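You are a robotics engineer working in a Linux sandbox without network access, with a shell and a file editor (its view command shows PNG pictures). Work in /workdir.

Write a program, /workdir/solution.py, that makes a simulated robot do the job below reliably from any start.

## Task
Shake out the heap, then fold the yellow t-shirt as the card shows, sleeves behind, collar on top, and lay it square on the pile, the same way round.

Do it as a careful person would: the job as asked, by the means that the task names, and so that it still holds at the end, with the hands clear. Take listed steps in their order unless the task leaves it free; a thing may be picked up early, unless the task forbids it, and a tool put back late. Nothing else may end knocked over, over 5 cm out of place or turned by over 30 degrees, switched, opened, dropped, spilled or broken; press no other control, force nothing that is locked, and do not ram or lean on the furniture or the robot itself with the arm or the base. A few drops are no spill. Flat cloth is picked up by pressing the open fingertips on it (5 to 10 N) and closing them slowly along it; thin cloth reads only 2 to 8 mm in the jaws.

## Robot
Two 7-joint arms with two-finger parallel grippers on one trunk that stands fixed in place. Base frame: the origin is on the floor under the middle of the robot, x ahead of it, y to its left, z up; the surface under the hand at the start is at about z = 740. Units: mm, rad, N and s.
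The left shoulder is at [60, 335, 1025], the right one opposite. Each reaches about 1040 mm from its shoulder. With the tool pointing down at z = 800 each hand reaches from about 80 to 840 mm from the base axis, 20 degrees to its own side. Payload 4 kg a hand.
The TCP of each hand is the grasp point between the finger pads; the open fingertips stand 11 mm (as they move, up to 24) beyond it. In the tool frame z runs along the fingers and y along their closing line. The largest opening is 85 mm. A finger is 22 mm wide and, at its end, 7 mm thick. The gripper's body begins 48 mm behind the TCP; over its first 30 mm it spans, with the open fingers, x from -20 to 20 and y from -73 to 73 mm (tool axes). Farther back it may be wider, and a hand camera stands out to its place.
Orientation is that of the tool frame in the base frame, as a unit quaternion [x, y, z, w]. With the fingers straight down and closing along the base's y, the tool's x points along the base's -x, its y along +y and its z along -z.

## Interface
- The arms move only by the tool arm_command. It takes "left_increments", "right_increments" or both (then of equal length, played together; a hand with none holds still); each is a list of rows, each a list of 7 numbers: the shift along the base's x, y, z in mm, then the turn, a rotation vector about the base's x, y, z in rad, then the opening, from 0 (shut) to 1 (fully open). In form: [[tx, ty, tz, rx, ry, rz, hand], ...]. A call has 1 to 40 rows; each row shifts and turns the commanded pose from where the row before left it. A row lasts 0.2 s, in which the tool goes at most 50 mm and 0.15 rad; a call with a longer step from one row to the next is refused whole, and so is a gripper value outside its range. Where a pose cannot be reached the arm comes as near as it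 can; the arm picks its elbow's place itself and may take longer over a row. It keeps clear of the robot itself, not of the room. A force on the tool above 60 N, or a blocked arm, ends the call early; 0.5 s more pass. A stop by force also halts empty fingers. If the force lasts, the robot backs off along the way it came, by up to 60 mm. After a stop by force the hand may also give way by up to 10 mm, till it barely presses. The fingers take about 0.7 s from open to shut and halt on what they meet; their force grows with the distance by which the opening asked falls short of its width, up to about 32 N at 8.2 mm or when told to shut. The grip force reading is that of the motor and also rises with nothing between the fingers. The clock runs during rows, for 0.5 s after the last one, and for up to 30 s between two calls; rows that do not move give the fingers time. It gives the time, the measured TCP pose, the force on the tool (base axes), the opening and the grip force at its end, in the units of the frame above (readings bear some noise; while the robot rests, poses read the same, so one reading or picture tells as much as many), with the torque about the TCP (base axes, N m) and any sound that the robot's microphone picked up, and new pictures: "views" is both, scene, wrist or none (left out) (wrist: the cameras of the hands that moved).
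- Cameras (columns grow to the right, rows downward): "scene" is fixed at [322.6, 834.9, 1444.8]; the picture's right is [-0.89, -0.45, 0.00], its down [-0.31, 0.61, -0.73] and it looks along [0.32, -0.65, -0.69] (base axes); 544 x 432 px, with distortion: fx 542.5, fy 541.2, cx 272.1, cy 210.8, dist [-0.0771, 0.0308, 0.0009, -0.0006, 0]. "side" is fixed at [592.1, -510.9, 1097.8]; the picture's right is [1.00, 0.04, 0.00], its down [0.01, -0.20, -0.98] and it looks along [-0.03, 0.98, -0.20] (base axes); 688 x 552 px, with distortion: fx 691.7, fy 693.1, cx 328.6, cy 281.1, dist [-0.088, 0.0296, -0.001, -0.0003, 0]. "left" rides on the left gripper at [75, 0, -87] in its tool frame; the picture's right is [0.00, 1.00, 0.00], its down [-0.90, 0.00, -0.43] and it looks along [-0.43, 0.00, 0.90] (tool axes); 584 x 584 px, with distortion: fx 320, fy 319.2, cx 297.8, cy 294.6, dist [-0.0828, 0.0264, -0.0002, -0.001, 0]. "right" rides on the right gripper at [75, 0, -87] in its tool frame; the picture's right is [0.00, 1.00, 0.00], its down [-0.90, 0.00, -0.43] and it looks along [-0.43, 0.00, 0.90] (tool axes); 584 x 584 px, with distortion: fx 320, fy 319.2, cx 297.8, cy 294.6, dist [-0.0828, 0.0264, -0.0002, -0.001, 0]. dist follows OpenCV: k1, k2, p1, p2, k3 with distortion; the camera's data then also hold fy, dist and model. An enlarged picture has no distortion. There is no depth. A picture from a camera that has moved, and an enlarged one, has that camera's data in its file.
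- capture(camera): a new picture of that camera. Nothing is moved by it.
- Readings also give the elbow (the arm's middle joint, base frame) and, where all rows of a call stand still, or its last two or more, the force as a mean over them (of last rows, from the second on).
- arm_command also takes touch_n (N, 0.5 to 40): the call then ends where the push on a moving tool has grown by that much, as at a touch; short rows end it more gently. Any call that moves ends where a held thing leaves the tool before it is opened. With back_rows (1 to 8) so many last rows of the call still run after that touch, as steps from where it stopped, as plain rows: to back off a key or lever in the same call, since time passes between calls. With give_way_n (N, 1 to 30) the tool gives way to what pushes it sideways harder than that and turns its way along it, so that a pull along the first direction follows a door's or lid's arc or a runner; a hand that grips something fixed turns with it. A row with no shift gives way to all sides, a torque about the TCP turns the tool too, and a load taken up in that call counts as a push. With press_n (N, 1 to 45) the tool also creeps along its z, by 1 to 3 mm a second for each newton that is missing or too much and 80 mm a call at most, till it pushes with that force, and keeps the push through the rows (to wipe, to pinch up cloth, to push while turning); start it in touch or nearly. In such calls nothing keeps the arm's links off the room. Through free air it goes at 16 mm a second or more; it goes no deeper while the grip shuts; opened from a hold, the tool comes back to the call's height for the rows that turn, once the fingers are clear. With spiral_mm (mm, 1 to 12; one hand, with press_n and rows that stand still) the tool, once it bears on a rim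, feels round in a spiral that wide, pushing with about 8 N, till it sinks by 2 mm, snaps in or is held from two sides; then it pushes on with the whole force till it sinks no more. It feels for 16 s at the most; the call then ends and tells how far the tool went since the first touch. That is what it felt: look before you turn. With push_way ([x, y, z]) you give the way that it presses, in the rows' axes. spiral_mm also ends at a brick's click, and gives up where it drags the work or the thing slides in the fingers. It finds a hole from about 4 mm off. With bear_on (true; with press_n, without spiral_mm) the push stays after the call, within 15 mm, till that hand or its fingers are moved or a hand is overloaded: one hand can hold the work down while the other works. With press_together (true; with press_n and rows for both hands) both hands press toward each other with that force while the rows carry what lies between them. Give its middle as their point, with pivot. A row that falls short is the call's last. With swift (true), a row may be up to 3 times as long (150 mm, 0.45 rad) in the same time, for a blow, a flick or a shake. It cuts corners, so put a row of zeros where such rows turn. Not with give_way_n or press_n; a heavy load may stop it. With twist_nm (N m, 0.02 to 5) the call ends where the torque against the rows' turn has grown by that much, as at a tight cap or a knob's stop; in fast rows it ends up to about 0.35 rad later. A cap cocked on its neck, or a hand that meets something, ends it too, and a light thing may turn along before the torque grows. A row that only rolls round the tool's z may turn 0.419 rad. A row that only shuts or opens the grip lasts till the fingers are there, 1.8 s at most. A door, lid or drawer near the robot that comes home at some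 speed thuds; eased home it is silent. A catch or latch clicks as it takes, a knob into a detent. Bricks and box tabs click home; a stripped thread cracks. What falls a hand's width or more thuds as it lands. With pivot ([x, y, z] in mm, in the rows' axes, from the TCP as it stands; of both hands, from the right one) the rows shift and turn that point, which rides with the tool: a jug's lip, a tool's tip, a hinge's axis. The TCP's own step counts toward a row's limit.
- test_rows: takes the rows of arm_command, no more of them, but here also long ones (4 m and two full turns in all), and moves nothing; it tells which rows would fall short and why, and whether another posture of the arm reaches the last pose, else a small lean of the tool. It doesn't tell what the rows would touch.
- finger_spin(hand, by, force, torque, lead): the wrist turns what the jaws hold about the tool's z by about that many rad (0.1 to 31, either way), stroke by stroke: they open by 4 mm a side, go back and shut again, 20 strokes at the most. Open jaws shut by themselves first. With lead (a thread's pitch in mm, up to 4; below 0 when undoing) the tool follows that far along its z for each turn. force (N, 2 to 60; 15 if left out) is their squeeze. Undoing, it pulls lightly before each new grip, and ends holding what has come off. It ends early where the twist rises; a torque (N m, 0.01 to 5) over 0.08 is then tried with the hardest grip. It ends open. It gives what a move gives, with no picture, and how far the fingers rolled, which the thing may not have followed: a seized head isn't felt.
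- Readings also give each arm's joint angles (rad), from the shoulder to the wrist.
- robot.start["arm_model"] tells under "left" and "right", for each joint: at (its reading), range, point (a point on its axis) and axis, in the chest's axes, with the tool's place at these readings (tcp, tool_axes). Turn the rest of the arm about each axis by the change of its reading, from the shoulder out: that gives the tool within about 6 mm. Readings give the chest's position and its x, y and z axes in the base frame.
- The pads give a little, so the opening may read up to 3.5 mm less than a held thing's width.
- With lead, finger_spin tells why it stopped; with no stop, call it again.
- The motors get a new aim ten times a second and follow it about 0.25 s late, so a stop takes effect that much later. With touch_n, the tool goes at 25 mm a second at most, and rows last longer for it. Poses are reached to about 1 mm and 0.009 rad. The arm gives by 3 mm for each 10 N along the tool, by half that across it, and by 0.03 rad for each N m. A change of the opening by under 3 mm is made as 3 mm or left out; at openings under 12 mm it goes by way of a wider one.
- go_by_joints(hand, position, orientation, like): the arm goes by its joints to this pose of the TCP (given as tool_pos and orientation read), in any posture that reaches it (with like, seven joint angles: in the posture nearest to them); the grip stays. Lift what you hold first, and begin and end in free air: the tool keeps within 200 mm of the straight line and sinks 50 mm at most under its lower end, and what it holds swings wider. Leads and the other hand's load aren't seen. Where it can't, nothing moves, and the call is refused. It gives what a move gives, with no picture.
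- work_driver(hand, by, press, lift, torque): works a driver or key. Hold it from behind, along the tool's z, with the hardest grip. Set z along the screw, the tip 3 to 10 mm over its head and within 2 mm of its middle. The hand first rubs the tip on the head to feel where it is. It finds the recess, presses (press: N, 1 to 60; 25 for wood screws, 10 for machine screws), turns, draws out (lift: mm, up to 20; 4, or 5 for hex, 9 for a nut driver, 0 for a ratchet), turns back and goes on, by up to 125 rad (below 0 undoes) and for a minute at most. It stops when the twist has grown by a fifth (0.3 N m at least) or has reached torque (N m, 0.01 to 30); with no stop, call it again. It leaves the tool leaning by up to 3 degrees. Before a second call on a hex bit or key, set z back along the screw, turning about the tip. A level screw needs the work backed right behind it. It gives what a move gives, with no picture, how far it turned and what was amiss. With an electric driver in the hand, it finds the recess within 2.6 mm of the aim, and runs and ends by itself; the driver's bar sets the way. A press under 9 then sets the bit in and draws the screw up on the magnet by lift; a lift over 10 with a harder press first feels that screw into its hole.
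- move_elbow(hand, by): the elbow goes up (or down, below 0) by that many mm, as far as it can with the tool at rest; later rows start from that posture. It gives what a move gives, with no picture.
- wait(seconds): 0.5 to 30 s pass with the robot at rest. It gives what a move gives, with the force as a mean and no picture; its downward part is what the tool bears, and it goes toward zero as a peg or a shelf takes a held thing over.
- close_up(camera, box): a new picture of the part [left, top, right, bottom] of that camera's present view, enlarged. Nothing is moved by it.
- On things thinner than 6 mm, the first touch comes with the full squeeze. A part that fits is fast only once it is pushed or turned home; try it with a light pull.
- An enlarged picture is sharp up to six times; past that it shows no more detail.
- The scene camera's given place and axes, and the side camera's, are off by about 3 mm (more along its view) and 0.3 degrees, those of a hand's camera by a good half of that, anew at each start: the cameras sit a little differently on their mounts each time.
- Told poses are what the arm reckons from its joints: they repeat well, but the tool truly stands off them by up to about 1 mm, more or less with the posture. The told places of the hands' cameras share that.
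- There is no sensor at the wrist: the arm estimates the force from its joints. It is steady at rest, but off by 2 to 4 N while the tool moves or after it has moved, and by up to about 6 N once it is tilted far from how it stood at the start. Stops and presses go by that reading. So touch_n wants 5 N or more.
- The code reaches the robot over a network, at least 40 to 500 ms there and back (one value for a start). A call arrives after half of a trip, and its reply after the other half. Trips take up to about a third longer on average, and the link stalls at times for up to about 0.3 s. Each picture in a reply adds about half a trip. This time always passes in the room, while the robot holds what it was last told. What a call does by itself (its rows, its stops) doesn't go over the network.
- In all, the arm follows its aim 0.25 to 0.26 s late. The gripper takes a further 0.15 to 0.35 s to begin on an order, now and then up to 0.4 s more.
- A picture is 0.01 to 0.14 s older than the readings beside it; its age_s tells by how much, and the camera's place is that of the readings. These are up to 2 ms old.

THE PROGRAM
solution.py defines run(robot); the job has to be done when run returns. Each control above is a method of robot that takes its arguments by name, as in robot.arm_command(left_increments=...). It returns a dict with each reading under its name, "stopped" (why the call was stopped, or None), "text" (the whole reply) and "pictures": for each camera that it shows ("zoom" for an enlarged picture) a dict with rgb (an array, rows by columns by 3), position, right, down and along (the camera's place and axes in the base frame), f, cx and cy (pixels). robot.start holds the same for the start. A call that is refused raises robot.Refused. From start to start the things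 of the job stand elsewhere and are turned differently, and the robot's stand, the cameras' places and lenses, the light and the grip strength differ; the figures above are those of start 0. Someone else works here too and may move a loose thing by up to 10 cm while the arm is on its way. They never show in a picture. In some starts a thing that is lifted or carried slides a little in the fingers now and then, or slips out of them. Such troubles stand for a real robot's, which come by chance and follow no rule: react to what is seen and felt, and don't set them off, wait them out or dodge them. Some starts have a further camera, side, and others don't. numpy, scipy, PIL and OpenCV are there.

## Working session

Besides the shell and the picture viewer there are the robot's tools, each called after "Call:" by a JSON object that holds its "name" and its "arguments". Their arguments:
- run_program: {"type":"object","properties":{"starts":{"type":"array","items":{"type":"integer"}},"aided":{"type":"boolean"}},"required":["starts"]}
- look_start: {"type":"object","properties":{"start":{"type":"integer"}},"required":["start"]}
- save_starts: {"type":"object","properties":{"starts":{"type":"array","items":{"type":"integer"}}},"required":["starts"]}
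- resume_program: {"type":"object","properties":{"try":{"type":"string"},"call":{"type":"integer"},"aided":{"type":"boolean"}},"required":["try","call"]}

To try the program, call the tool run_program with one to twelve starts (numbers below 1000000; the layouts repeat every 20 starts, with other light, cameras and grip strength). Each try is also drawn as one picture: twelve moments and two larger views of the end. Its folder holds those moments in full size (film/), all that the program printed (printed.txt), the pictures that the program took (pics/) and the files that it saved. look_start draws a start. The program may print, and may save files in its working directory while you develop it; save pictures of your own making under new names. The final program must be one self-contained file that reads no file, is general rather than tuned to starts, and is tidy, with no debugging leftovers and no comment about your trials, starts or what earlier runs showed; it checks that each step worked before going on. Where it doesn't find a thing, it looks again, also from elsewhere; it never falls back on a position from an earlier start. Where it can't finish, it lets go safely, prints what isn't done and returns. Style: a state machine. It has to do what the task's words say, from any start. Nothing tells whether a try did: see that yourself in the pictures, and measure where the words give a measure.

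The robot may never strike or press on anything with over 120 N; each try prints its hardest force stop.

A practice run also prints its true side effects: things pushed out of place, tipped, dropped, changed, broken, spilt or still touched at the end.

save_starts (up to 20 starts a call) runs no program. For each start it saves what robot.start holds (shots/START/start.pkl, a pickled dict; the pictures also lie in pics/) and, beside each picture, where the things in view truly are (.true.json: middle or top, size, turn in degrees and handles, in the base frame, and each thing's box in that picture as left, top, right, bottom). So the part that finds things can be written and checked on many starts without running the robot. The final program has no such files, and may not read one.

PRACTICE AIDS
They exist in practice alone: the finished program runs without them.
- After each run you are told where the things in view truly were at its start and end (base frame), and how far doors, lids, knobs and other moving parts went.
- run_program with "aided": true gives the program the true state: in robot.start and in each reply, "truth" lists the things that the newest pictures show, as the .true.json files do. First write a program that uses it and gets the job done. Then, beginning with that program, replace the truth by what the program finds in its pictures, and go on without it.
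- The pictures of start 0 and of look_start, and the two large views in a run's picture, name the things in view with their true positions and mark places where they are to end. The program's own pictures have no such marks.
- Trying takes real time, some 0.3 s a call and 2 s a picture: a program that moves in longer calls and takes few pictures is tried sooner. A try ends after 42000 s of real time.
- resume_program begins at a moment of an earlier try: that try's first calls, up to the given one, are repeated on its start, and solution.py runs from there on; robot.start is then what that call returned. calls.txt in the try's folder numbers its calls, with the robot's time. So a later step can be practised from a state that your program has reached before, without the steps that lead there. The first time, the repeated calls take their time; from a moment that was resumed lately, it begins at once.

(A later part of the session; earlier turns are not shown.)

```bash
cd /workdir && sed -n 1,420p src/d_job.py
```

```text
# --------------------------------------------------------------------- job

class State(enum.Enum):
    SURVEY = "find the pile, the card and the table's edge"
    ASSESS = "find the shirt"
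    SHAKE = "shake out the heap"
    SPREAD = "lay the shirt flat, face down"
    FOLD_SIDES = "fold the sides and sleeves in"
    FOLD_CORNERS = "fold the hem's corners in"
    FOLD_HEM = "fold the hem up to the collar"
    TURN_OVER = "turn the shirt over onto the pile"
    INSPECT = "square the shirt on the pile"
    DONE = "done"


class GiveUp(Exception):
    """The job can't be finished."""


def both(frame, along, z, spacing, yaws, leans=((0.0, 0.0), (0.0, 0.0))):
    """Poses of the two hands side by side across the frame, the left one on its left."""
    return {hand: within_reach(hand, pose(frame.at(along, side * spacing / 2), z, yaw, lean))
            for hand, side, yaw, lean in zip(HANDS, (1, -1), yaws, leans)}


def at_height(points, z):
    return np.column_stack([points, np.full(len(points), z)])


class Job:
    MAX_VISITS = {State.SHAKE: 4, State.SPREAD: 6, State.FOLD_SIDES: 3}
    RIGHT_REST = pose((410, -120), 1060, 30, unit(30) * 10)
    NECKLINE_SEEN = 0.4
    TIP_GRIP = (50.0, 20.0)         # opening, and how far in from the edge the pinch is set
    HEM_GRIP = (40.0, 16.0)
    SLEEVE_GRIP = (32.0, 10.0)
    CORNER_GRIP = (28.0, 8.0)
    STRIP_GRIP = (36.0, 13.0)
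    PACKET_GRIP = (46.0, 14.0)
    SHAKE_SPACING = 430.0
    CARD_MARGIN = 16.0
    KEEP_ASKEW = 0.0
    SPREAD_RELEASE = (6.0, 26.0)    # height, and sweep
    SIDE_ARC, SIDE_LEAN = 0.75, 35.0
    SIDE_RELEASE = (18.0, 28.0)
    SIDE_GIVE = 7.0
    CORNER_TURN, CORNER_OVER, CORNER_SHORT = 45.0, 10.0, 16.0
    CORNER_RELEASE = (13.0, 26.0)
    HEM_BEND, HEM_ASKEW, HEM_LEAN = 15.0, 0.0, 0.0
    HEM_RELEASE = (22.0, 34.0)
    PACKET_ASKEW = 0.0
    PILE_DIP = 20.0
    PILE_LEAN = 30.0
    PILE_RELEASE = (20.0, 18.0, 12.0)

    def __init__(self, robot):
        self.robot = robot
        self.arms = Arms(robot)
        self.visits = dict.fromkeys(State, 0)
        self.pile = self.pile_top = self.card = self.edge = None
        self.cloth = self.hem = self.top = self.packet = None
        self.face_up = False
        self.laid_top = None
        self.half_widths = None

    def run(self):
        steps = {State.SURVEY: self.survey, State.ASSESS: self.assess, State.SHAKE: self.shake,
                 State.SPREAD: self.spread, State.FOLD_SIDES: self.fold_sides,
                 State.FOLD_CORNERS: self.fold_corners, State.FOLD_HEM: self.fold_hem,
                 State.TURN_OVER: self.turn_over, State.INSPECT: self.inspect}
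        state = State.SURVEY
        try:
            while state is not State.DONE:
                self.visits[state] += 1
                if self.visits[state] > self.MAX_VISITS.get(state, 14):
                    raise GiveUp("it was tried too often")
                try:
                    state = steps[state]()
                except (Trouble, self.robot.Refused) as trouble:
                    print(f"Trouble in '{state.value}': {trouble}.")
                    self.put_down()
                    state = State.SURVEY if self.pile is None else State.ASSESS
        except GiveUp as reason:
            self.put_down()
            print(f"Not done: {state.value}, and what follows it: {reason}.")

    # ---- looking

    def look(self, centre=(550.0, 390.0), height=1200.0, level=TABLE + 2):
        """The shirt, seen by the left hand's camera from above that point."""
        views = [(np.array(centre), height), (np.array([560.0, 600.0]), 1200.0),
                 (np.array([520.0, 150.0]), 1200.0)]
        cloth = None
        for point, z in views:
            over = within_reach("left", pose(point - [58, 0], z, 0, (8, 0)))
            self.arms.move(Way({"left": over, "right": self.RIGHT_REST}, opening=FULL_OPENING))
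            cloth = Plan(self.arms.picture("left"), level).shirt()
            if cloth is not None:
                low, high = cloth.outline.min(0) - 40, cloth.outline.max(0) + 40
                corners = list(itertools.product(*zip(low, high)))
                cloth = Plan(self.arms.picture("left", at_height(corners, level)), level).shirt()
            if cloth is not None:
                self.cloth = cloth
                return cloth
        raise GiveUp("the shirt isn't to be seen on the table")

    def view_pile(self, point):
        """An enlarged picture of the pile's place from above that point."""
        over = within_reach("right", pose(point - [58, 0], 1130, 0, (8, 0)))
        self.arms.move(Way({"right": over}, opening=FULL_OPENING))
        corners = [self.pile.at(along, across) for along in (-170, 170) for across in (-170, 170)]
        return self.arms.picture("right", at_height(corners, self.pile_top))

    def find_pile(self):
        """Place, direction and height of the top shirt, from two views a step apart."""
        self.pile_top = self.pile_top or TABLE + 50
        for point in ((400, -80), (560, -200), (620, 20)):
            over = within_reach("right", pose(point, 1120, 0, (10, 0)))
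            self.arms.move(Way({"right": over}, opening=FULL_OPENING))
            top = Plan(self.arms.picture("right"), self.pile_top).pile_top()
            if top is None:
                continue
            self.pile = top.box(0)
            pictures = [self.view_pile(self.pile.origin + [0, step]) for step in (-130, 0)]
            tops = [Plan(picture, self.pile_top).pile_top() for picture in pictures]
            if None in tops:
                continue
            eyes = [np.asarray(picture["position"]) for picture in pictures]
            rays = [(top.middle - eye[:2]) / (eye[2] - self.pile_top) for top, eye in zip(tops, eyes)]
            self.pile_top += (tops[0].middle[1] - tops[1].middle[1]) / (rays[0][1] - rays[1][1])
            top = Plan(pictures[1], self.pile_top).pile_top()
            self.pile_top += 9      # the outline lies below the rounded top
            boxes = [top.box(about) for about in (0, 90, 180, 270)]
            self.pile = max((box for box in boxes if box.length > box.width), key=top.neckline)
            return
        self.pile = None
        raise GiveUp("the pile isn't to be seen")

    def level_at(self, point):
        return self.pile_top if self.pile.distance(point) < 30 else TABLE

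    def free_depth(self, low, high):
        """The x up to which the table is free between these values of y."""
        near = self.card[(self.card[:, 1] > low) & (self.card[:, 1] < high)]
        return near[:, 0].min(initial=850.0)

    def flat_place(self):
        """Where the hem is to lie: clear of card and pile, within reach, and the collar on the table."""
        board = Box(self.pile.origin, self.pile.angle, 255, 255)
        best = (math.inf, None)
        for angle, y in itertools.product(range(-20, 21, 2), range(320, 501, 10)):
            line = Frame(np.array([self.edge + 16.0, y]), angle)
            line.origin[1] -= 220 * line.ahead[1]
            along, across = line.local(self.card)
            room = along[abs(across) < SHIRT_WIDTH / 2 + 15].min(initial=math.inf) - self.CARD_MARGIN
            hem = Frame(line.at(min(room, SHIRT_LENGTH)), angle)
            tips = np.array([hem.at(SLEEVE_TIP[0] - SHIRT_LENGTH, side * SLEEVE_TIP[1]) for side in (-1, 1)])
            right_side = [tips[0], hem.at(-280, -210), *(hem.at(-s, -SHIRT_WIDTH / 2) for s in (0, 80, 160))]
            reach = norm(hem.at(-15, -60) - SHOULDERS["right"][:2])
            cost = (max(self.edge + 15 - hem.at(-SHIRT_LENGTH)[0], 0)
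                    + 1.5 * max(self.edge + 35 - tips[:, 0].min(), 0)
                    + 10 * max(28 - board.distance(right_side).min(), 0)
                    + 0.35 * max(reach - 910, 0) + 10 * max(reach - 975, 0)
                    + 1.2 * abs(angle) + 1.5 * max(abs(angle) - 8, 0) + 0.02 * y)
            if cost < best[0]:
                best = (cost, hem)
        return best[1]

    def find_top(self, hem):
        """The middle of the flat shirt's top edge, pointing down to the hem."""
        stations = np.arange(-230.0, -39.0, 10.0)
        slope, offset = np.polyfit(stations, self.cloth.sides(hem, stations).mean(1), 1)
        axis = Frame(hem.at(0, offset), hem.angle + math.degrees(math.atan(slope)))
        along, across = axis.local(self.cloth.outline)
        points = [self.cloth.outline[np.argmin(np.where(abs(across - side * 55) < 35, along, 0))]
                  for side in (-1, 1)]
        neck = np.mean(points, 0)
        if neck[0] < self.edge + 2:
            length = SHIRT_LENGTH if self.laid_top is None else -axis.local(self.laid_top)[0]
            return Frame(axis.at(-max(length, -axis.local(neck)[0])), axis.angle)
        return Frame(neck, heading(axis.at(-60) - neck))

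    def lies_flat(self, hem):
        """Whether the shirt lies fully open, its hem away from the robot."""
        if abs(wrap(hem.angle)) > 30:
            return False
        top = self.find_top(hem)
        length = top.local(hem.origin)[0]
        body = self.cloth.sides(top, np.arange(210.0, length - 30, 10.0))
        across = top.local(self.cloth.outline)[1]
        return (length > SHIRT_LENGTH - 50 and np.ptp(body, axis=1).min() > SHIRT_WIDTH - 30
                and min(across.max(), -across.min()) > SHIRT_WIDTH / 2 - 5)

    # ---- moving cloth

    def put_down(self):
        """Lay whatever is still held on the free part of the table, and lift the hands."""
        arms = self.arms
        for _ in range(3):
            try:
                held = [hand for hand in HANDS if arms.holds(hand)]
                idle = [hand for hand in HANDS if hand not in held]
                if idle:
                    arms.move(Way(arms.offset(idle), opening=40),
                              Way({h: arms.offset([h], up=max(900 - arms.pose[h][2], 0))[h] for h in idle}))
                if held:
                    self.lay_loose(held)
                return
            except (Trouble, self.robot.Refused) as trouble:
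                print(f"Trouble in putting the shirt down: {trouble}.")

    def lay_loose(self, held):
        arms = self.arms
        middle = np.mean([arms.pose[hand][:3] for hand in held], 0)
        if middle[2] > TABLE + 80 or self.pile.distance(middle[:2]) < 30:
            if len(held) == 1:
                aside = self.RIGHT_REST if held == ["left"] else pose((420, 700), 1100, 0)
                arms.move(Way({"right" if held == ["left"] else "left": aside}))
            arms.move(*(Way(arms.offset(held, place - middle[:2], z - middle[2]))
                        for place, z in ((middle[:2], 1150), (np.array([520, 230]), 1150),
                                         (np.array([520, 470]), TABLE + 40))))
        arms.let_go(held, 50)

    def shake_between(self, poses):
        """Flick what hangs from both hands to and fro."""
        back = {hand: shifted(target, (-70, 0)) for hand, target in poses.items()}
        self.arms.move(*(Way(p, step=140) for p in (poses, back, back, poses, poses, back, back, poses, poses)),
                       swift=True)
        self.arms.check_hold(HANDS)

    def arc(self, goals, height, count):
        """Ways along an arch of that height from where the hands are."""
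        ways = []
        for part in np.linspace(0, 1, count + 1)[1:]:
            share = 0.3 * (1 - math.cos(math.pi * part)) + 0.4 * part
            lift = height * math.sin(math.pi * part)
            start = self.arms.pose
            ways.append(Way({hand: within_reach(hand, shifted(start[hand] + (goal - start[hand]) * share, up=lift))
                             for hand, goal in goals.items()}))
        return ways

    def sideways_line(self, y):
        """A line along the table's free strip, with the left hand to go on its far side."""
        middle = min((self.edge + self.free_depth(170, 520)) / 2 - 12, 535)
        return Frame(np.array([middle, y]), -90)

    # ---- states

    def survey(self):
        self.arms.move(Way({"left": pose((492, 400), 1200, 0, (8, 0)), "right": self.RIGHT_REST},
                           opening=FULL_OPENING))
        plan = Plan(self.arms.picture("left"), TABLE)
        self.edge = plan.table_edge()
        self.card = plan.card()
        if self.card is None:
            self.card = np.empty((0, 2))
        self.find_pile()
        if abs(wrap(self.pile.angle)) > 60:
            raise GiveUp("the pile points a way that the hands can't lay a shirt")
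        return State.ASSESS

    def assess(self):
        cloth = self.look()
        hem = self.hem = cloth.hem()
        if hem is None:
            return State.SHAKE
        short = -hem.local(cloth.outline)[0].min() < SHIRT_LENGTH - 80 and self.laid_top is None
        if short:
            # A top that has flopped over and shows the front lies on the shirt's back.
            self.face_up = cloth.neckline(hem) < self.NECKLINE_SEEN
        else:
            self.face_up = cloth.neckline(Frame(hem.origin, hem.angle + 180)) > self.NECKLINE_SEEN
        if self.face_up or short or not self.lies_flat(hem):
            return State.SPREAD
        self.top = self.find_top(hem)
        return State.FOLD_SIDES

    def shake(self):
        arms = self.arms
        self.laid_top = None
        pairs = self.cloth.corner_pairs()
        if not pairs:
            raise GiveUp("the heap shows no corners to take it by")
        corners = sorted(pairs[(self.visits[State.SHAKE] - 1) // 2 % len(pairs)], key=lambda p: -p[1])
        line = heading(corners[0] - corners[1])
        yaw = line if line < 150 else line - 180
        opening, inset = self.TIP_GRIP
        points = [corners[0] - unit(line) * inset, corners[1] + unit(line) * inset]
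        targets = {hand: pinch_pose(hand, point, self.level_at(point), yaw)
                   for hand, point in zip(HANDS, points)}
        if not arms.pinch(targets, opening, clearance=135):
            raise Trouble("a corner of the heap wasn't caught")
        yaws = np.array([yaw + 90 - line, np.clip(targets["right"][3], -90, 100)])
        front = Frame(np.array([520.0, 380.0]), 0)
        spacing, high = min(norm(points[0] - points[1]) + 80, 400), 1185
        arms.move(Way(arms.offset(HANDS, up=50), step=25), Way(both(front, 0, high, spacing, yaws)))
        slack = arms.tension()
        while spacing < self.SHAKE_SPACING and arms.tension() - slack < 4.0:
            spacing = min(spacing + 50, self.SHAKE_SPACING)
            arms.move(Way(both(front, 0, high, spacing, yaws)))
        if arms.tension() - slack >= 4.0:
            spacing -= 25
        self.shake_between(both(front, 0, high, spacing, yaws))
        line = self.sideways_line(0)
        leans = (unit(0) * 20, unit(75) * 36)
        turned = yaws - [85, 0]
        arms.move(Way(both(Frame(line.at(-300), -45), 0, high, spacing, yaws - [45, 0], ((0, 0), leans[1]))),
                  *(Way(both(line, -y, z, width, turned, leans))
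                    for y, z, width in ((165, high - 10, spacing), (200, 1110, spacing), (390, 930, spacing - 20),
                                        (520, TABLE + 45, min(spacing - 20, 320)))))
        arms.let_go(HANDS, 60)
        return State.ASSESS

    def spread(self):
        arms, hem = self.arms, self.hem
        self.laid_top = None
        place = self.flat_place()
        opening, inset = self.HEM_GRIP
        points = self.cloth.grip_points(hem, -25, inset, 22)
        # Which hand takes which corner decides the face that comes to lie on top.
        swap = self.face_up
        line = hem.angle + (-90 if swap else 90)
        direct = abs(wrap(line - 90)) < 110
        if not direct:
            swap, line = not swap, line + 180
        line = 90 + wrap(line - 90)
        points = points[::-1] if swap else points
        yaw = line if line < 135 else line - 180
        askew = np.array([0, 40 if line > 135 else 0])
        targets = {hand: pinch_pose(hand, point, TABLE, yaw + turn)
                   for hand, point, turn in zip(HANDS, points, askew)}
        if not arms.pinch(targets, opening):
            raise Trouble("a corner of the hem wasn't caught")
        spacing = norm(points[0] - points[1])
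        spacing += np.clip(SHIRT_WIDTH - 48 - spacing, -4, 12)
        yaws = yaw + 90 - line + askew * self.KEEP_ASKEW
        start_yaws = np.array([targets[hand][3] for hand in HANDS])
        front = Frame(np.array([480.0, 370.0]), 0)
        halfway = Frame((np.mean(points, 0) + [520, 370]) / 2, 0.4 * (line - 90))
        arms.move(Way(arms.offset(HANDS, up=40), step=20),
                  Way(both(halfway, 0, 930, spacing, 0.4 * start_yaws + 0.6 * yaws, ((0, 0), unit(60) * 20))),
                  Way(both(front, 0, 1220, spacing, yaws)))
        self.shake_between(both(front, 0, 1220, spacing, yaws))
        if not direct:
            line = self.sideways_line(230)
            arms.move(*(Way(both(line, along, z, spacing, yaws - 90))
                        for along, z in ((-200, 1210), (-260, 1120), (-230, 950), (0, TABLE + 25))))
            arms.let_go(HANDS, opening)
            return State.ASSESS
        held = inset + opening / 2
        height, sweep = self.SPREAD_RELEASE
        behind = Frame(place.at((self.edge - 55 - place.origin[0]) / place.ahead[0]), 0)
        yaws_there, leans = yaws + place.angle, (place.ahead * 20, (0, 0))
        end = Way(both(place, -held, TABLE + height + 8, spacing, yaws_there, leans), step=25)
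        arms.move(Way(both(behind, 0, 1200, spacing, yaws)), Way(both(behind, 0, 1050, spacing, yaws)),
                  Way(both(place, -held - 60, 800, spacing, yaws_there, leans), step=110), end, swift=True)
        arms.check_hold(HANDS)
        arms.let_go(HANDS, opening, place.ahead * (sweep if swap else 0))
        self.laid_top = place.at(-SHIRT_LENGTH + (15 if swap else 0))
        return State.ASSESS

    def fold_sleeve(self, side, half_width):
        """Carry that side's sleeve across; the side follows it most of the way to the hem."""
        arms, top = self.arms, self.top
        out = top.left * side
        opening, inset = self.SLEEVE_GRIP
        board = Box(self.pile.origin, self.pile.angle, 250, 250)
        for _ in range(3):
            outline = self.cloth.rounded(10)
            outline = outline[(top.local(outline)[0] < 200) & (outline[:, 0] > self.edge + 25)]
            point = outline[np.argmax(outline @ out)] - out * inset
            while board.distance(point + out * opening / 2) < 18:
                point -= out * 3
            if arms.pinch({"left": pinch_pose("left", point, TABLE, top.angle)}, opening):
                break
            arms.let_go(["left"], opening)
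            self.look()
        arms.check_hold(["left"])
        radius = side * top.local(point)[1] - half_width - self.SIDE_GIVE
        height, sweep = self.SIDE_RELEASE
        goal = pose(point - out * 2 * radius, TABLE + height, top.angle, out * self.SIDE_LEAN)
        arms.move(*self.arc({"left": goal}, radius * self.SIDE_ARC, 10))
        arms.check_hold(["left"])
        arms.let_go(["left"], opening, -out * sweep)

    def fold_sides(self):
        stations = np.arange(220.0, 381.0, 20.0)
        left_edge = self.cloth.sides(self.top, stations)[:, 1]
        self.fold_sleeve(-1, FOLDED_WIDTH / 2 + 2)
        moved = self.look().sides(self.top, stations)[:, 1] - left_edge
        slope, shift = np.polyfit(stations, moved, 1)
        turn = float(np.clip(math.degrees(math.atan(slope)), -4, 4))
        self.top = Frame(self.top.at(0, np.clip(shift, -25, 25)), self.top.angle + turn)
        right = -np.median(self.cloth.sides(self.top, np.arange(60.0, 221.0, 20.0))[:, 0])
        if abs(right - FOLDED_WIDTH / 2) > 45:
            raise Trouble("the right side didn't fold in")
        self.fold_sleeve(1, np.clip(FOLDED_WIDTH + 4 - right, 82, 102))
        if abs(self.strip_width() - FOLDED_WIDTH) > 60:
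            raise Trouble("the left side didn't fold in")
        return State.FOLD_CORNERS

    def strip_width(self):
        """Look again, and centre the frame on the upper half of the folded strip."""
        stations = np.arange(60.0, 221.0, 20.0)
        sides = self.look().sides(self.top, stations)
        slope, shift = np.polyfit(stations, sides.mean(1), 1)
        self.top = Frame(self.top.at(0, shift), self.top.angle + math.degrees(math.atan(slope)))
        return float(np.median(np.ptp(sides, axis=1)))

    def fold_corner(self, side, half_width):
        arms, top = self.arms, self.top
        out = top.left * side
        outline = self.cloth.rounded(4)
        outline = outline[top.local(outline)[0] > 280]
        tip = outline[np.argmax(outline @ out)]
        if side * top.local(tip)[1] < half_width + 8:
            return
        opening, inset = self.CORNER_GRIP
        if not arms.pinch({"left": pinch_pose("left", tip - out * inset, TABLE, top.angle, 28)}, opening):
            arms.let_go(["left"], opening)
```

```bash
cd /workdir && sed -n 420,520p src/d_job.py; cat dev/exp_base.py dev/exp6.py dev/build.sh
```

```text
            arms.let_go(["left"], opening)
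            return
        length = self.cloth.ends(top, 0, 40)[1]
        across = 2 * half_width - SHIRT_WIDTH / 2 + inset + opening / 2 + 2 - self.CORNER_OVER
        height, sweep = self.CORNER_RELEASE
        goal = pose(top.at(length - self.CORNER_SHORT, side * across), TABLE + height,
                    top.angle + side * self.CORNER_TURN, top.ahead * 22 + out * self.SIDE_LEAN)
        arms.move(*self.arc({"left": goal}, 48, 8))
        arms.let_go(["left"], opening, -out * sweep)

    def fold_corners(self):
        half_width = np.median(np.ptp(self.cloth.sides(self.top, np.arange(60.0, 221.0, 20.0)), axis=1)) / 2
        for side in (-1, 1):
            self.fold_corner(side, half_width)
        self.strip_width()
        return State.FOLD_HEM

    def fold_hem(self):
        arms, cloth, top = self.arms, self.cloth, self.top
        opening, inset = self.STRIP_GRIP
        length = cloth.ends(top, 0, 60)[1]
        points = cloth.grip_points(top, length - 25, inset, 22 if self.HEM_ASKEW else 28)
        targets = {"left": pinch_pose("left", points[0], TABLE + 3, top.angle + 90 + self.HEM_ASKEW, -14),
                   "right": pinch_pose("right", points[1], TABLE + 3, top.angle + 90 - self.HEM_ASKEW, 14)}
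        if not arms.pinch(targets, opening):
            raise Trouble("the hem wasn't caught")
        height, sweep = self.HEM_RELEASE
        held_at = top.local(np.mean(points, 0))[0] - opening / 2
        yaws = [2 * (top.angle + 90) - targets[hand][3] for hand in HANDS]
        leans = [top.left * tilt + top.ahead * self.HEM_LEAN for tilt in (-16, 18)]
        goals = both(top, 2 * (FOLDED_LENGTH + 2) - held_at + self.HEM_BEND, TABLE + height,
                     norm(points[0] - points[1]) - 2, yaws, leans)
        arms.move(*self.arc(goals, 130, 12))
        arms.check_hold(HANDS)
        arms.let_go(HANDS, opening, top.ahead * -sweep)
        self.packet = self.look(top.at(FOLDED_LENGTH / 2), 1130, TABLE + 14).box(top.angle)
        return State.TURN_OVER

    def turn_over(self):
        arms, cloth, packet = self.arms, self.cloth, self.packet
        self.find_pile()
        opening, inset = self.PACKET_GRIP
        points = cloth.grip_points(packet, packet.length / 2 - 30, inset, 28)
        askew = np.array([1, -1]) * self.PACKET_ASKEW
        targets = {"left": pinch_pose("left", points[0], TABLE + 8, packet.angle + 90 + askew[0], -14),
                   "right": pinch_pose("right", points[1], TABLE + 8, packet.angle + 90 + askew[1], 18)}
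        arms.move(Way({"right": self.RIGHT_REST}))
        if not arms.pinch(targets, opening):
            raise Trouble("the folded shirt wasn't caught")
        grip = Frame(np.mean(points, 0), heading(points[0] - points[1]) - 90)
        spacing = norm(points[0] - points[1])
        held = inset + opening / 2
        hanging = packet.length - held + 5
        pile, high = self.pile, self.pile_top + hanging + 35

        def over(frame, along, z, flipped):
            leans = [frame.left * side * -17 + frame.ahead * self.PILE_LEAN * max(flipped, 0) for side in (1, -1)]
            return both(frame, along, z, spacing, frame.angle + 90 - askew * flipped, leans)

        far = pile.length / 2 + 22
        arms.move(Way(over(grip, -8, TABLE + 45, -1), step=18), Way(over(grip, -50, TABLE + 140, -0.5)),
                  Way(over(grip, -70, high, 0)), Way(over(pile, far, high, 0), step=35))
        arms.check_hold(HANDS)
        self.hovering()
        height, sweep, rise = self.PILE_RELEASE
        low = self.pile_top + hanging - self.PILE_DIP
        first, last = far - 40 - self.PILE_DIP, held - packet.length / 2
        ways = [Way(over(pile, far, low, 0), step=20), Way(over(pile, first, low - 6, 0), step=20)]
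        for part in np.linspace(0, 1, 8)[1:]:
            ways.append(Way(over(pile, first + (last - first) * part,
                                 low - 6 + (self.pile_top + height - low + 6) * part, part)))
        arms.move(*ways)
        arms.check_hold(HANDS)
        arms.let_go(HANDS, opening, pile.ahead * -sweep, rise)
        return State.INSPECT

    def hovering(self):
        pass

    def inspect(self):
        self.arms.move(Way({"left": pose((450, 420), 1050, 45)}, opening=FULL_OPENING))
        cloth = Plan(self.view_pile(self.pile.origin), self.pile_top + 16).shirt()
        if cloth is None:
            return State.ASSESS
        box = cloth.box(self.pile.angle)
        along, across = self.pile.local(box.origin)
        print(f"The shirt lies on the pile, {box.width:.0f} by {box.length:.0f} mm, {along:.0f} mm along and "
              f"{across:.0f} mm across from its middle, turned by {wrap(box.angle - self.pile.angle):.0f} degrees;"
              f" neckline {cloth.neckline(self.pile):.2f}.")
        return State.DONE


def run(robot):
    Job(robot).run()


# ======== development layer (not part of the final program)
import time, pickle, sys, traceback
_T0=time.time(); _LOG=open('log.txt','w')
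def say(*a): print(*a,file=_LOG,flush=True)
STARTS={0:454.9,1:352.3,2:295.1,3:332.7,4:303.8,5:436.0,6:484.3,7:458.9,8:453.7,9:348.3,10:394.9,11:500.0,12:388.0,13:420.6,14:479.6,15:442.7,16:511.4,17:375.8,18:482.7,19:363.0}
def which(robot): return min(STARTS,key=lambda k:abs(STARTS[k]-robot.start['left_tool_pos'][0]))
def _where():
    f=sys._getframe(2); names=[]
    while f:
        n=f.f_code.co_name
        if n not in('send','move','run','<genexpr>','<listcomp>','<module>','picture','run_exp') and 'self' in f.f_locals and type(f.f_locals['self']).__name__ in('Job','Arms','Exp') and n not in names: names.append(n)
        f=f.f_back
    return '.'.join(names[::-1])
class Spy:
    def __init__(s,r): s.r=r; s.start=r.start; s.Refused=r.Refused; s.n=0; s.calls=0; s.last=r.start; s.job=None
    def __getattr__(s,n): return getattr(s.r,n)
    def arm_command(s,**kw):
        l=s.last=s.r.arm_command(**kw); s.calls+=1
        def tip(h):
            z=Rotation.from_quat(l[h+'_orientation']).apply(UP); return np.round(np.array(l[h+'_tool_pos'])+22*z).astype(int).tolist()
        say(f"[{_where()}] #{s.calls} t={l['time_s']:.0f} real={time.time()-_T0:.0f}",*[f"{h[0]}:{tip(h)} F{np.round(l[h+'_wrist_force']).astype(int).tolist()} w{l[h+'_grip_width']:.1f} g{l[h+'_grip_force']:.0f}" for h in HANDS if h+'_increments' in kw])
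        if s.job is not None and 'press_n' not in kw:
            for h in HANDS:
                if h+'_increments' in kw and len(kw[h+'_increments'])<40:
                    P=s.job.arms.pose[h]; e=norm(np.array(tip(h))-P[:3]); a=(Rotation.from_quat(l[h+'_orientation'])*rotation_of(P).inv()).magnitude()
                    if e>11 or a>.06: say('     ! off',h,round(e),round(a,2),np.round(P).astype(int).tolist(),l[h+'_joint angles'])
        for ln in l['text'].split('\n'):
            if ln and not ln.startswith(('time_s','left_','right_','chest','left joints','right joints')): say('     >',ln[:300])
        return l
    def wait(s,seconds): s.calls+=1; say('     wait'); return s.r.wait(seconds=seconds)
    def keep(s,r,key,name):
        s.n+=1; s.calls+=1; nm=f'{s.n:02d}_{name}'
        with open(nm+'.pkl','wb') as f: pickle.dump({**r['pictures'][key],'truth':r.get('truth')},f)
        for t in r.get('truth') or []:
            if 'yellow' in t['name'] and key=='zoom' and 'survey' not in name: say('     truth',nm,{k:(np.round(v).astype(int).tolist() if isinstance(v,list) else v) for k,v in t.items() if k in('top_z','own_corners','neck','lies_open','corners')})
        return r
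    def capture(s,camera): return s.keep(s.r.capture(camera=camera),camera,_where().split('.')[0]+'_'+camera)
    def close_up(s,camera,box): return s.keep(s.r.close_up(camera=camera,box=box),'zoom',_where().split('.')[0]+'_'+camera+'zoom')
def rr(f): return None if f is None else (np.round(f.origin).astype(int).tolist(),round(float(f.angle),1))+((round(f.length),round(f.width)) if isinstance(f,Box) else ())
VAR={ # layout: overrides
 2:dict(),
 12:dict(CORNER_TURN=0,STRIP_GRIP=(28,8),PACKET_GRIP=(60,14),PILE_LEAN=15),
 14:dict(CORNER_OVER=20,PACKET_GRIP=(36,8),PILE_DIP=0,HEM_RELEASE=(30,34),SHAKE_SPACING=450),
 15:dict(HEM_ASKEW=40,STRIP_GRIP=(32,16),PACKET_GRIP=(60,22),CORNER_GRIP=(36,12)),
 8:dict(CORNER_OVER=0,HEM_LEAN=20,PACKET_ASKEW=40,PACKET_GRIP=(46,20),PILE_RELEASE=(26,30,4)),
 3:dict(CORNER_SHORT=26,CORNER_RELEASE=(20,26),STRIP_GRIP=(44,12),PACKET_GRIP=(46,6),PILE_RELEASE=(14,0,20),SHAKE_SPACING=450),
 0:dict(CORNER_TURN=25,CORNER_RELEASE=(8,30),STRIP_GRIP=(28,4),PACKET_GRIP=(70,20),PILE_LEAN=0,PILE_DIP=0,PILE_RELEASE=(30,40,0)),
 7:dict(HEM_RELEASE=(16,36),PILE_LEAN=42,PACKET_GRIP=(36,12)),
 4:dict(CORNER_OVER=20,HEM_ASKEW=25,PACKET_ASKEW=25,PILE_RELEASE=(34,30,0),SHAKE_SPACING=450),
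 9:dict(PACKET_GRIP=(56,16),PILE_RELEASE=(26,30,4)),
 16:dict(KEEP_ASKEW=1,SPREAD_RELEASE=(0,40),CORNER_GRIP=(36,12),STRIP_GRIP=(44,16),PILE_DIP=0),
 6:dict(KEEP_ASKEW=-.4,HEM_GRIP=(44,8),SPREAD_RELEASE=(14,30),SHAKE_SPACING=450,PACKET_GRIP=(36,8),PILE_LEAN=42),
}
class Exp(Job):
    MAX_VISITS={State.SHAKE:2,State.SPREAD:2,State.FOLD_SIDES:1}
    def __init__(self,robot):
        Job.__init__(self,robot); A=self.arms; p0,l0=A.pinch,A.let_go
        def pinch(t,o,**kw):
            say('     targets',{h:np.round(v).astype(int).tolist() for h,v in t.items()}); r=p0(t,o,**kw)
            if self.visits[State.FOLD_CORNERS]: self.snap('left')
            return r
        def let_go(*a,**kw):
            if self.visits[State.FOLD_CORNERS]: self.snap('left',*(('scene','side') if self.visits[State.FOLD_HEM] else ()))
            return l0(*a,**kw)
        A.pinch,A.let_go=pinch,let_go
    def snap(self,*cams):
        for c in cams:
            try: self.robot.capture(camera=c)
            except self.robot.Refused: pass
    def edges(self): return self.cloth.sides(self.top,np.arange(40.,421,40)).round().astype(int).T.tolist()
    def survey(self):
        s=Job.survey(self); say('     pile',rr(self.pile),round(self.pile_top,1),'edge',self.edge,'place',rr(self.flat_place())); return s
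    def assess(self):
        s=Job.assess(self); say('     assess',s.name,'hem',rr(self.hem),'face_up',self.face_up,'top',rr(self.top),'laid',self.laid_top)
        if s is State.SPREAD and self.visits[State.SPREAD]>=1 and not self.face_up and abs(wrap(self.hem.angle))<30: self.top=self.find_top(self.hem); s=State.FOLD_SIDES; say('     forced on')
        return s
    def fold_sleeve(self,side,hw):
        say('     side',side,round(hw,1),'top',rr(self.top),self.edges()); Job.fold_sleeve(self,side,hw)
    def fold_corners(self):
        say('     corners top',rr(self.top),self.edges()); return Job.fold_corners(self)
    def stereo(self,centre):
        self.arms.move(Way({'left':self.arms.offset(['left'],(0,90))['left']}))
        lo,hi=self.cloth.outline.min(0)-40,self.cloth.outline.max(0)+40
        self.arms.picture('left',at_height(list(itertools.product(*zip(lo,hi))),755))
    def fold_hem(self):
        say('     strip top',rr(self.top),self.edges())
        s=Job.fold_hem(self); say('     packet',rr(self.packet)); self.stereo(self.packet.origin); return s
    def hovering(self):
        say('     pile',rr(self.pile),round(self.pile_top,1)); self.snap('left','scene','side')
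    def inspect(self):
        Job.inspect(self); self.view_pile(self.pile.origin+[0,-90]); self.snap('scene','side')
        return State.DONE
def run(robot):
    k=which(robot); v=VAR.get(k,{}); say(k,v); j=Exp(Spy(robot)); j.robot.job=j
    for a,b in v.items(): setattr(j.arms if a=='PRESS' else j,a,b)
    try: j.run()
    except Exception: say(traceback.format_exc()); print('CRASH',traceback.format_exc()[-60:])
#!/bin/bash
cd /workdir; cat src/a_head.py src/b_vision.py src/c_arms.py src/d_job.py > ${OUT:-solution.py}
if [ -n "$1" ]; then cat dev/exp_base.py dev/$1.py >> ${OUT:-solution.py}; fi
```

```bash
cd /workdir && cat dev/fake2.py dev/v.py dev/w.py dev/raw.py dev/sol.py dev/t_side.py; ls runs | head -50; ls runs/009_start14 runs/009_start14/film | head -80
```

```text
# dry run with a scripted flat-fold shirt and synthetic pictures
import sys,os,pickle,json,copy,math,numpy as np,cv2
sys.path.insert(0,'/workdir/dev')
from fake import *
CARD={0:((769,564),(846,149)),1:((835,615),(705,215)),2:((862,600),(862,180)),3:((815,620),(750,205)),4:((742,530),(790,115)),5:((850,585),(785,175)),6:((797,565),(785,145)),7:((840,605),(730,220)),8:((860,600),(797,185)),9:((790,540),(800,120)),10:((805,595),(750,180)),11:((758,600),(800,190)),12:((813,545),(830,125)),13:((850,630),(722,225)),14:((795,650),(800,235)),15:((790,585),(775,170)),16:((825,520),(830,105)),17:((760,560),(820,145)),18:((745,540),(850,130)),19:((705,575),(800,160))}
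HALF=[(0,55),(17,90),(30,150),(92,245),(160,205),(178,160),(440,160)]
SHIRT=np.array(HALF+[(u,-v) for u,v in HALF[::-1]]+[(12,0)],float)
U=lambda a:np.array([math.cos(math.radians(a)),math.sin(math.radians(a))])
def clip(P,o,n):
    out=[]
    for a,b in zip(P,np.roll(P,-1,0)):
        da,db=(a-o)@n,(b-o)@n
        if da>=0: out.append(a)
        if da*db<0: out.append(a+(b-a)*da/(da-db))
    return np.array(out)
class Fake2(Fake):
    def __init__(s,k,verbose=False):
        Fake.__init__(s,k); s.k=k; s.st['stopped']=None; T=s.start['truth']
        b=[t for t in T if 'blue' in t['name']][0]; s.pile=(np.array(b['centre'][:2]),b['yaw']+90)
        y=[t for t in T if 'yellow' in t['name']][0]; c=np.array(y['own_corners'])[2:,:2]; e=(c[0]-c[1])/np.linalg.norm(c[0]-c[1]); n=np.array([-e[1],e[0]]); m=c.mean(0)
        s.polys=[np.array([c[0]+22*e+12*n,m+30*e+80*n,m-30*e+80*n,c[1]-22*e+12*n,c[1]-22*e-12*n,m-80*n,c[0]+22*e-12*n])]
        s.neck=None; s.z=742; s.held={}; s.phase=0; s.A=k in(0,2,3,4,7,8,12,14,15); s.face_up=not s.A; s.maxz=0
    def tip(s,h): return np.array(s.st[h+'_tool_pos'])+22*Rot.from_quat(s.st[h+'_orientation']).apply([0,0,1.])
    def place(s,hem,ang,cut=0):
        a,l=U(ang),U(ang+90); P=hem+np.outer(SHIRT[:,0]-440,a)+np.outer(SHIRT[:,1],l)
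        s.polys=[clip(P,hem-a*(440-cut),a)] if cut else [P]
        return a,l
    def arm_command(s,**kw):
        before={h:s.tip(h) for h in SH}
        if 'press_n' in kw:
            for h in SH:
                if h+'_increments' in kw: s.held[h]=s.tip(h)[:2]; s.w=85*kw[h+'_increments'][0][6]
        rel=[h for h in s.held if h+'_increments' in kw and 'press_n' not in kw and kw[h+'_increments'][0][6]>0]
        if rel:
            A=np.mean([s.held[h] for h in rel],0); B=np.mean([before[h][:2] for h in rel],0)
            if len(rel)==2: d=before['left'][:2]-before['right'][:2]; ang=math.degrees(math.atan2(d[1],d[0]))-90
            if s.phase==0:
                a,l=s.place(B+U(ang)*235,ang,150); s.neck=(B+U(ang)*(235-160),ang) if s.A else None
                if s.A: s.neck=(B+U(ang)*(235-130),ang)
            elif s.phase==1: s.place(B+U(ang)*34,ang); s.neck=None; s.hem=(B+U(ang)*34,ang)
            elif len(rel)==1 and s.phase>=4:
                s.polys=s.polys[:-1]; s.phase-=1
            elif s.phase in(2,3,4):
                n=(B-A)/np.linalg.norm(B-A); o=(A+B)/2
                if s.phase==4: o=o+n*s.w/4+n*s.w/4
                new=[]
                for P in s.polys:
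                    k_,f=clip(P,o,n),clip(P,o,-n)
                    if len(k_): new.append(k_)
                    if len(f): new.append(f-2*np.outer((f-o)@n,n))
                s.polys=new
                if s.phase==3:
                    hem,ang=s.hem; a,l=U(ang),U(ang+90)
                    s.polys+=[np.array([hem+l*g*70,hem-a*50+l*g*140,hem-a*180+l*g*80]) for g in(1,-1)]
            else:
                a,l=U(ang),U(ang+90); c=B-a*37+a*110; s.polys=[np.array([c+a*i*110+l*j*90 for i,j in((1,1),(1,-1),(-1,-1),(-1,1))])]; s.z=812; s.neck=(c+a*125,ang)
            s.phase+=1; s.held={}
        st=Fake.arm_command(s,**kw); st['stopped']=None; return st
    def cam(s,h):
        q=Rot.from_quat(s.st[h+'_orientation']); p=np.array(s.st[h+'_tool_pos'])
        return dict(position=p+q.apply([75,0,-87]),right=q.apply([0,1,0.]),down=q.apply([-.9027,0,-.4303]),along=q.apply([-.4303,0,.9027]),f=320.,cx=292.,cy=292.)
    def render(s,c):
        im=np.zeros((584,584,3),np.uint8); im[:]=(90,90,95)
        def px(P,z):
            d=np.column_stack([P,np.broadcast_to(z,len(P))])-c['position']; w=np.maximum(d@c['along'],30)
            return np.int32(np.stack([c['f']*(d@c['right'])/w+c['cx'],c['f']*(d@c['down'])/w+c['cy']],-1)*16)
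        fill=lambda P,z,col:cv2.fillPoly(im,[px(np.array(P,float),z)],col,cv2.LINE_AA,4)
        def arc(o,ang,z,col): cv2.polylines(im,[px(np.array([o+60*U(ang+t) for t in range(100,261,5)]),z)],False,col,1,cv2.LINE_AA,4)
        fill([(347,-500),(347,1000),(950,1000),(950,-500)],740,(150,105,65))
        a,b=np.array(CARD[s.k],float); fill([a,b,b+[20,0],a+[20,0]],np.array([740,740,860,860]),(225,225,220))
        o,ang=s.pile; R=lambda L,W:[o+U(ang)*i*L/2+U(ang+90)*j*W/2 for i,j in((1,1),(1,-1),(-1,-1),(-1,1))]
        fill(R(240,240),754,(120,120,120)); fill(R(218,182),796,(60,90,170)); arc(o+U(ang)*120,ang,796,(35,55,110))
        for P in s.polys: fill(P,s.z,(220,190,50))
        if s.neck: arc(*s.neck,s.z,(160,135,35))
        return {**c,'rgb':np.clip(im+np.random.randn(584,584,3)*2,0,255).astype(np.uint8)}
    def capture(s,camera):
        if camera not in SH: raise Refused('no')
        return {'pictures':{camera:s.render(s.cam(camera))}}
    def close_up(s,camera,box):
        assert 0<=box[0]<box[2]<=584 and 0<=box[1]<box[3]<=584,box
        c=s.cam(camera); g=584/(box[2]-box[0]); c.update(f=c['f']*g,cx=(c['cx']-box[0])*g,cy=(c['cy']-box[1])*g)
        return {'pictures':{'zoom':s.render(c)}}
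if __name__=='__main__':
    src=open('/workdir/solution.py').read()
    for k in map(int,sys.argv[1:]):
        d=f'/tmp/dry/{k}'; os.system(f'rm -rf {d}; mkdir -p {d}'); os.chdir(d); g={'__name__':'sol'}
        import types; m=types.ModuleType('sol'); sys.modules['sol']=m; exec(compile(src,'solution.py','exec'),m.__dict__)
        print('==',k); f=Fake2(k); m.run(f); print('   time',round(f.st['time_s']),'calls',f.n,'pile',f.pile)
        if os.path.exists('log.txt'):
            L=open('log.txt').read().split('\n')
            for i,l in enumerate(L):
                if 'WARN' in l: print('  ',L[i-1][:L[i-1].find('t=')],l.strip())
# python3 dev/v.py RUN k1,k2 pattern out cols [box] [scale] [z] [max per start / index list]
import sys,glob,os; sys.path.insert(0,'/workdir/dev'); import ov
a=sys.argv; run,ks,pat,out,cols=a[1:6]; box=tuple(map(int,a[6].split(','))) if len(a)>6 else (300,860,80,700); s=float(a[7]) if len(a)>7 else .5; z=float(a[8]) if len(a)>8 else 742
idx=[int(i) for i in a[9].split(',')] if len(a)>9 else None
import numpy as np
ims=[]
for k in ks.split(','):
    fs=sorted(sum([glob.glob(f'/workdir/runs/{run}_start{k}/*{p}*.pkl') for p in pat.split(',')],[]))
    if idx is not None: fs=[fs[i] if -len(fs)<=i<len(fs) else None for i in idx]
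    for f in fs: ims.append(ov.view(f,box,s,z) if f else np.zeros((10,10,3),np.uint8))
ov.grid(ims,int(cols),out)
# python3 dev/w.py RUN ks pattern:index:z[,pattern:index:z..] out cols halfx halfy scale  -> views centred on the yellow cloth
import sys,glob,pickle; sys.path.insert(0,'/workdir/dev'); import ov,numpy as np,cv2
a=sys.argv; run,ks,pats,out,cols=a[1:6]; hx,hy,s=int(a[6]),int(a[7]),float(a[8]); ims=[]
for k in ks.split(','):
    for pt in pats.split(','):
        p,i,z=pt.split(':'); fs=sorted(glob.glob(f'/workdir/runs/{run}_start{k}/*{p}.pkl')); i=int(i); z=float(z)
        if not -len(fs)<=i<len(fs): ims.append(np.zeros((10,10,3),np.uint8)); continue
        P=pickle.load(open(fs[i],'rb')); im=ov.ortho(P,250,900,-250,750,.25,z).astype(float); r,g,b=np.moveaxis(im,-1,0)
        m=((g-b)/np.maximum(r-b,10)>.68)&((r-b)/np.maximum(r,20)>.4)&(r>40); m=cv2.morphologyEx(m.astype(np.uint8),cv2.MORPH_OPEN,np.ones((3,3)))
        q=np.argwhere(m); c=(q.min(0)+q.max(0))/2 if len(q) else np.array([80,90]); cx,cy=int(900-c[0]*4),int(750-c[1]*4)
        ims.append(ov.view(fs[i],(cx-hx,cx+hx,cy-hy,cy+hy),s,z))
ov.grid(ims,int(cols),out)
# python3 dev/raw.py RUN ks pattern:index[:l,t,r,b];... out cols size
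import sys,glob,pickle,numpy as np,cv2,os; sys.path.insert(0,'/workdir/dev'); import ov
a=sys.argv; run,ks,pats,out,cols,S=a[1:7]; S=int(S); ims=[]
for k in ks.split(','):
    for pt in pats.split(';'):
        q=pt.split(':'); fs=sorted(glob.glob(f'/workdir/runs/{run}_start{k}/*{q[0]}.pkl')); i=int(q[1])
        if not -len(fs)<=i<len(fs): ims.append(np.zeros((10,10,3),np.uint8)); continue
        im=pickle.load(open(fs[i],'rb'))['rgb'][...,::-1]
        if len(q)>2: l,t,r,b=map(int,q[2].split(',')); im=im[t:b,l:r]
        im=cv2.resize(np.ascontiguousarray(im),None,fx=S/max(im.shape[:2]),fy=S/max(im.shape[:2]),interpolation=cv2.INTER_CUBIC)
        im=np.clip(im*(225/np.percentile(im,98)),0,255).astype(np.uint8)
        cv2.putText(im,k+' '+os.path.basename(fs[i])[:-4],(4,14),0,.5,(255,255,255),1); ims.append(im)
ov.grid(ims,int(cols),out)
import sys,types,pickle,glob,re,numpy as np,cv2
src=''.join(open(f'/workdir/src/{n}.py').read() for n in('a_head','b_vision','c_arms','d_job'))
S=types.ModuleType('sol_'); sys.modules['sol_']=S; exec(compile(src,'sol','exec'),S.__dict__)
def load(f): return pickle.load(open(f,'rb'))
def yel(p):
    t=[t for t in p.get('truth') or [] if 'yellow' in t['name']]; return t[0] if t else None
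def files(run,k,pat): return sorted(glob.glob(f'/workdir/runs/{run}_start{k}/*{pat}.pkl'))
from sol import *
for run,ks in (('006',[14,9,1,2,12,8,4,7,6]),('009',[14,0,9,16,3,7,4])):
  for k in ks:
    L=open(f'/workdir/runs/{run}_start{k}/log.txt').read().split('\n')
    fs=files(run,k,'fold_sides_leftzoom')
    if not fs: continue
    prev=[f for f in files(run,k,'assess_leftzoom') if f<fs[0]][-1]
    ii=[i for i,l in enumerate(L) if l.startswith('     side ')]
    for n,(i,f) in enumerate(zip(ii,fs)):
        m=re.search(r'side (-?1) ([\d.]+) top \(\[(\d+), (\d+)\], (-?[\d.]+)\)',L[i]); side=int(m[1]); hw=float(m[2]); top=S.Frame(np.array([float(m[3]),float(m[4])]),float(m[5]))
        tips=[(l.split(']')[0],np.array(eval(re.search(r'l:(\[.*?\])',l)[1])),re.search(r' w([\d.]+)',l)[1]) for l in L[i+1:i+12] if l.startswith('[fold_sides.fold_s')]
        p=[t for t in tips if t[0].endswith('pinch')][-1]; g=[t for t in tips if t[0].endswith(('fold_side','fold_sleeve'))]
        if not g: continue
        g=g[0]; a,b=yel(load(prev)),yel(load(f)); n0=top.local(np.array(a['neck'][:2]))[1]; n1=top.local(np.array(b['neck'][:2]))[1]
        c=S.Plan(load(f),745).shirt(); e=c.sides(top,[50.,90.,130.,170.,210.])[:,(side+1)//2]
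        pa,pc=top.local(p[1][:2]); ga,gc=top.local(g[1][:2])
        print(run,f'{k:2d} side{side:2d} hw{hw:4.0f} pinch {pa:4.0f},{side*(pc-n0):4.0f} w{p[2]} goal {ga:4.0f},{side*(gc-n0):4.0f} mid {side*((pc+gc)/2-n0):4.0f} neck0 {side*n0:4.0f} slide {-side*(n1-n0):4.0f} edge(abs)',np.round(side*(e-n0)).astype(int),'edge(rel)',np.round(side*(e-n1)).astype(int))
        prev=f
002_start0
003_start0
003_start1
003_start12
003_start2
003_start5
003_start6
004_start0
004_start10
004_start12
004_start14
004_start15
004_start16
004_start17
004_start2
004_start5
004_start6
004_start8
004_start9
005_start1
005_start12
005_start14
005_start16
005_start19
005_start2
005_start4
005_start5
005_start6
005_start7
005_start8
005_start9
006_start1
006_start12
006_start14
006_start16
006_start19
006_start2
006_start4
006_start5
006_start6
006_start7
006_start8
006_start9
007_start14
008_start2
009_start0
009_start12
009_start14
009_start15
009_start16
runs/009_start14:
01_survey_left.pkl
02_survey_right.pkl
03_survey_right.pkl
04_survey_rightzoom.pkl
05_survey_right.pkl
06_survey_rightzoom.pkl
07_assess_left.pkl
08_assess_left.pkl
09_assess_leftzoom.pkl
10_assess_left.pkl
11_assess_left.pkl
12_assess_leftzoom.pkl
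13_assess_left.pkl
14_assess_left.pkl
15_assess_leftzoom.pkl
16_fold_sides_left.pkl
17_fold_sides_left.pkl
18_fold_sides_leftzoom.pkl
19_fold_sides_left.pkl
20_fold_sides_left.pkl
21_fold_sides_leftzoom.pkl
22_fold_corners_left.pkl
23_fold_corners_left.pkl
24_fold_corners_left.pkl
25_fold_corners_left.pkl
26_fold_corners_left.pkl
27_fold_corners_left.pkl
28_fold_corners_leftzoom.pkl
29_fold_hem_left.pkl
30_fold_hem_left.pkl
31_fold_hem_scene.pkl
32_fold_hem_side.pkl
33_fold_hem_left.pkl
34_fold_hem_left.pkl
35_fold_hem_leftzoom.pkl
36_fold_hem_left.pkl
37_fold_hem_leftzoom.pkl
38_turn_over_right.pkl
39_turn_over_right.pkl
40_turn_over_rightzoom.pkl
41_turn_over_right.pkl
42_turn_over_rightzoom.pkl
43_turn_over_left.pkl
44_turn_over_left.pkl
45_turn_over_scene.pkl
46_turn_over_side.pkl
47_turn_over_left.pkl
48_turn_over_scene.pkl
49_turn_over_side.pkl
50_inspect_right.pkl
51_inspect_rightzoom.pkl
52_inspect_right.pkl
53_inspect_rightzoom.pkl
54_inspect_scene.pkl
55_inspect_side.pkl
calls.txt
film
film.png
log.txt
pics
printed.txt
solution.py

runs/009_start14/film:
00_0s.png
01_21s.png
02_39s.png
03_54s.png
04_77s.png
05_98s.png
06_118s.png
07_146s.png
08_169s.png
09_188s.png
10_208s.png
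11_222s.png
```

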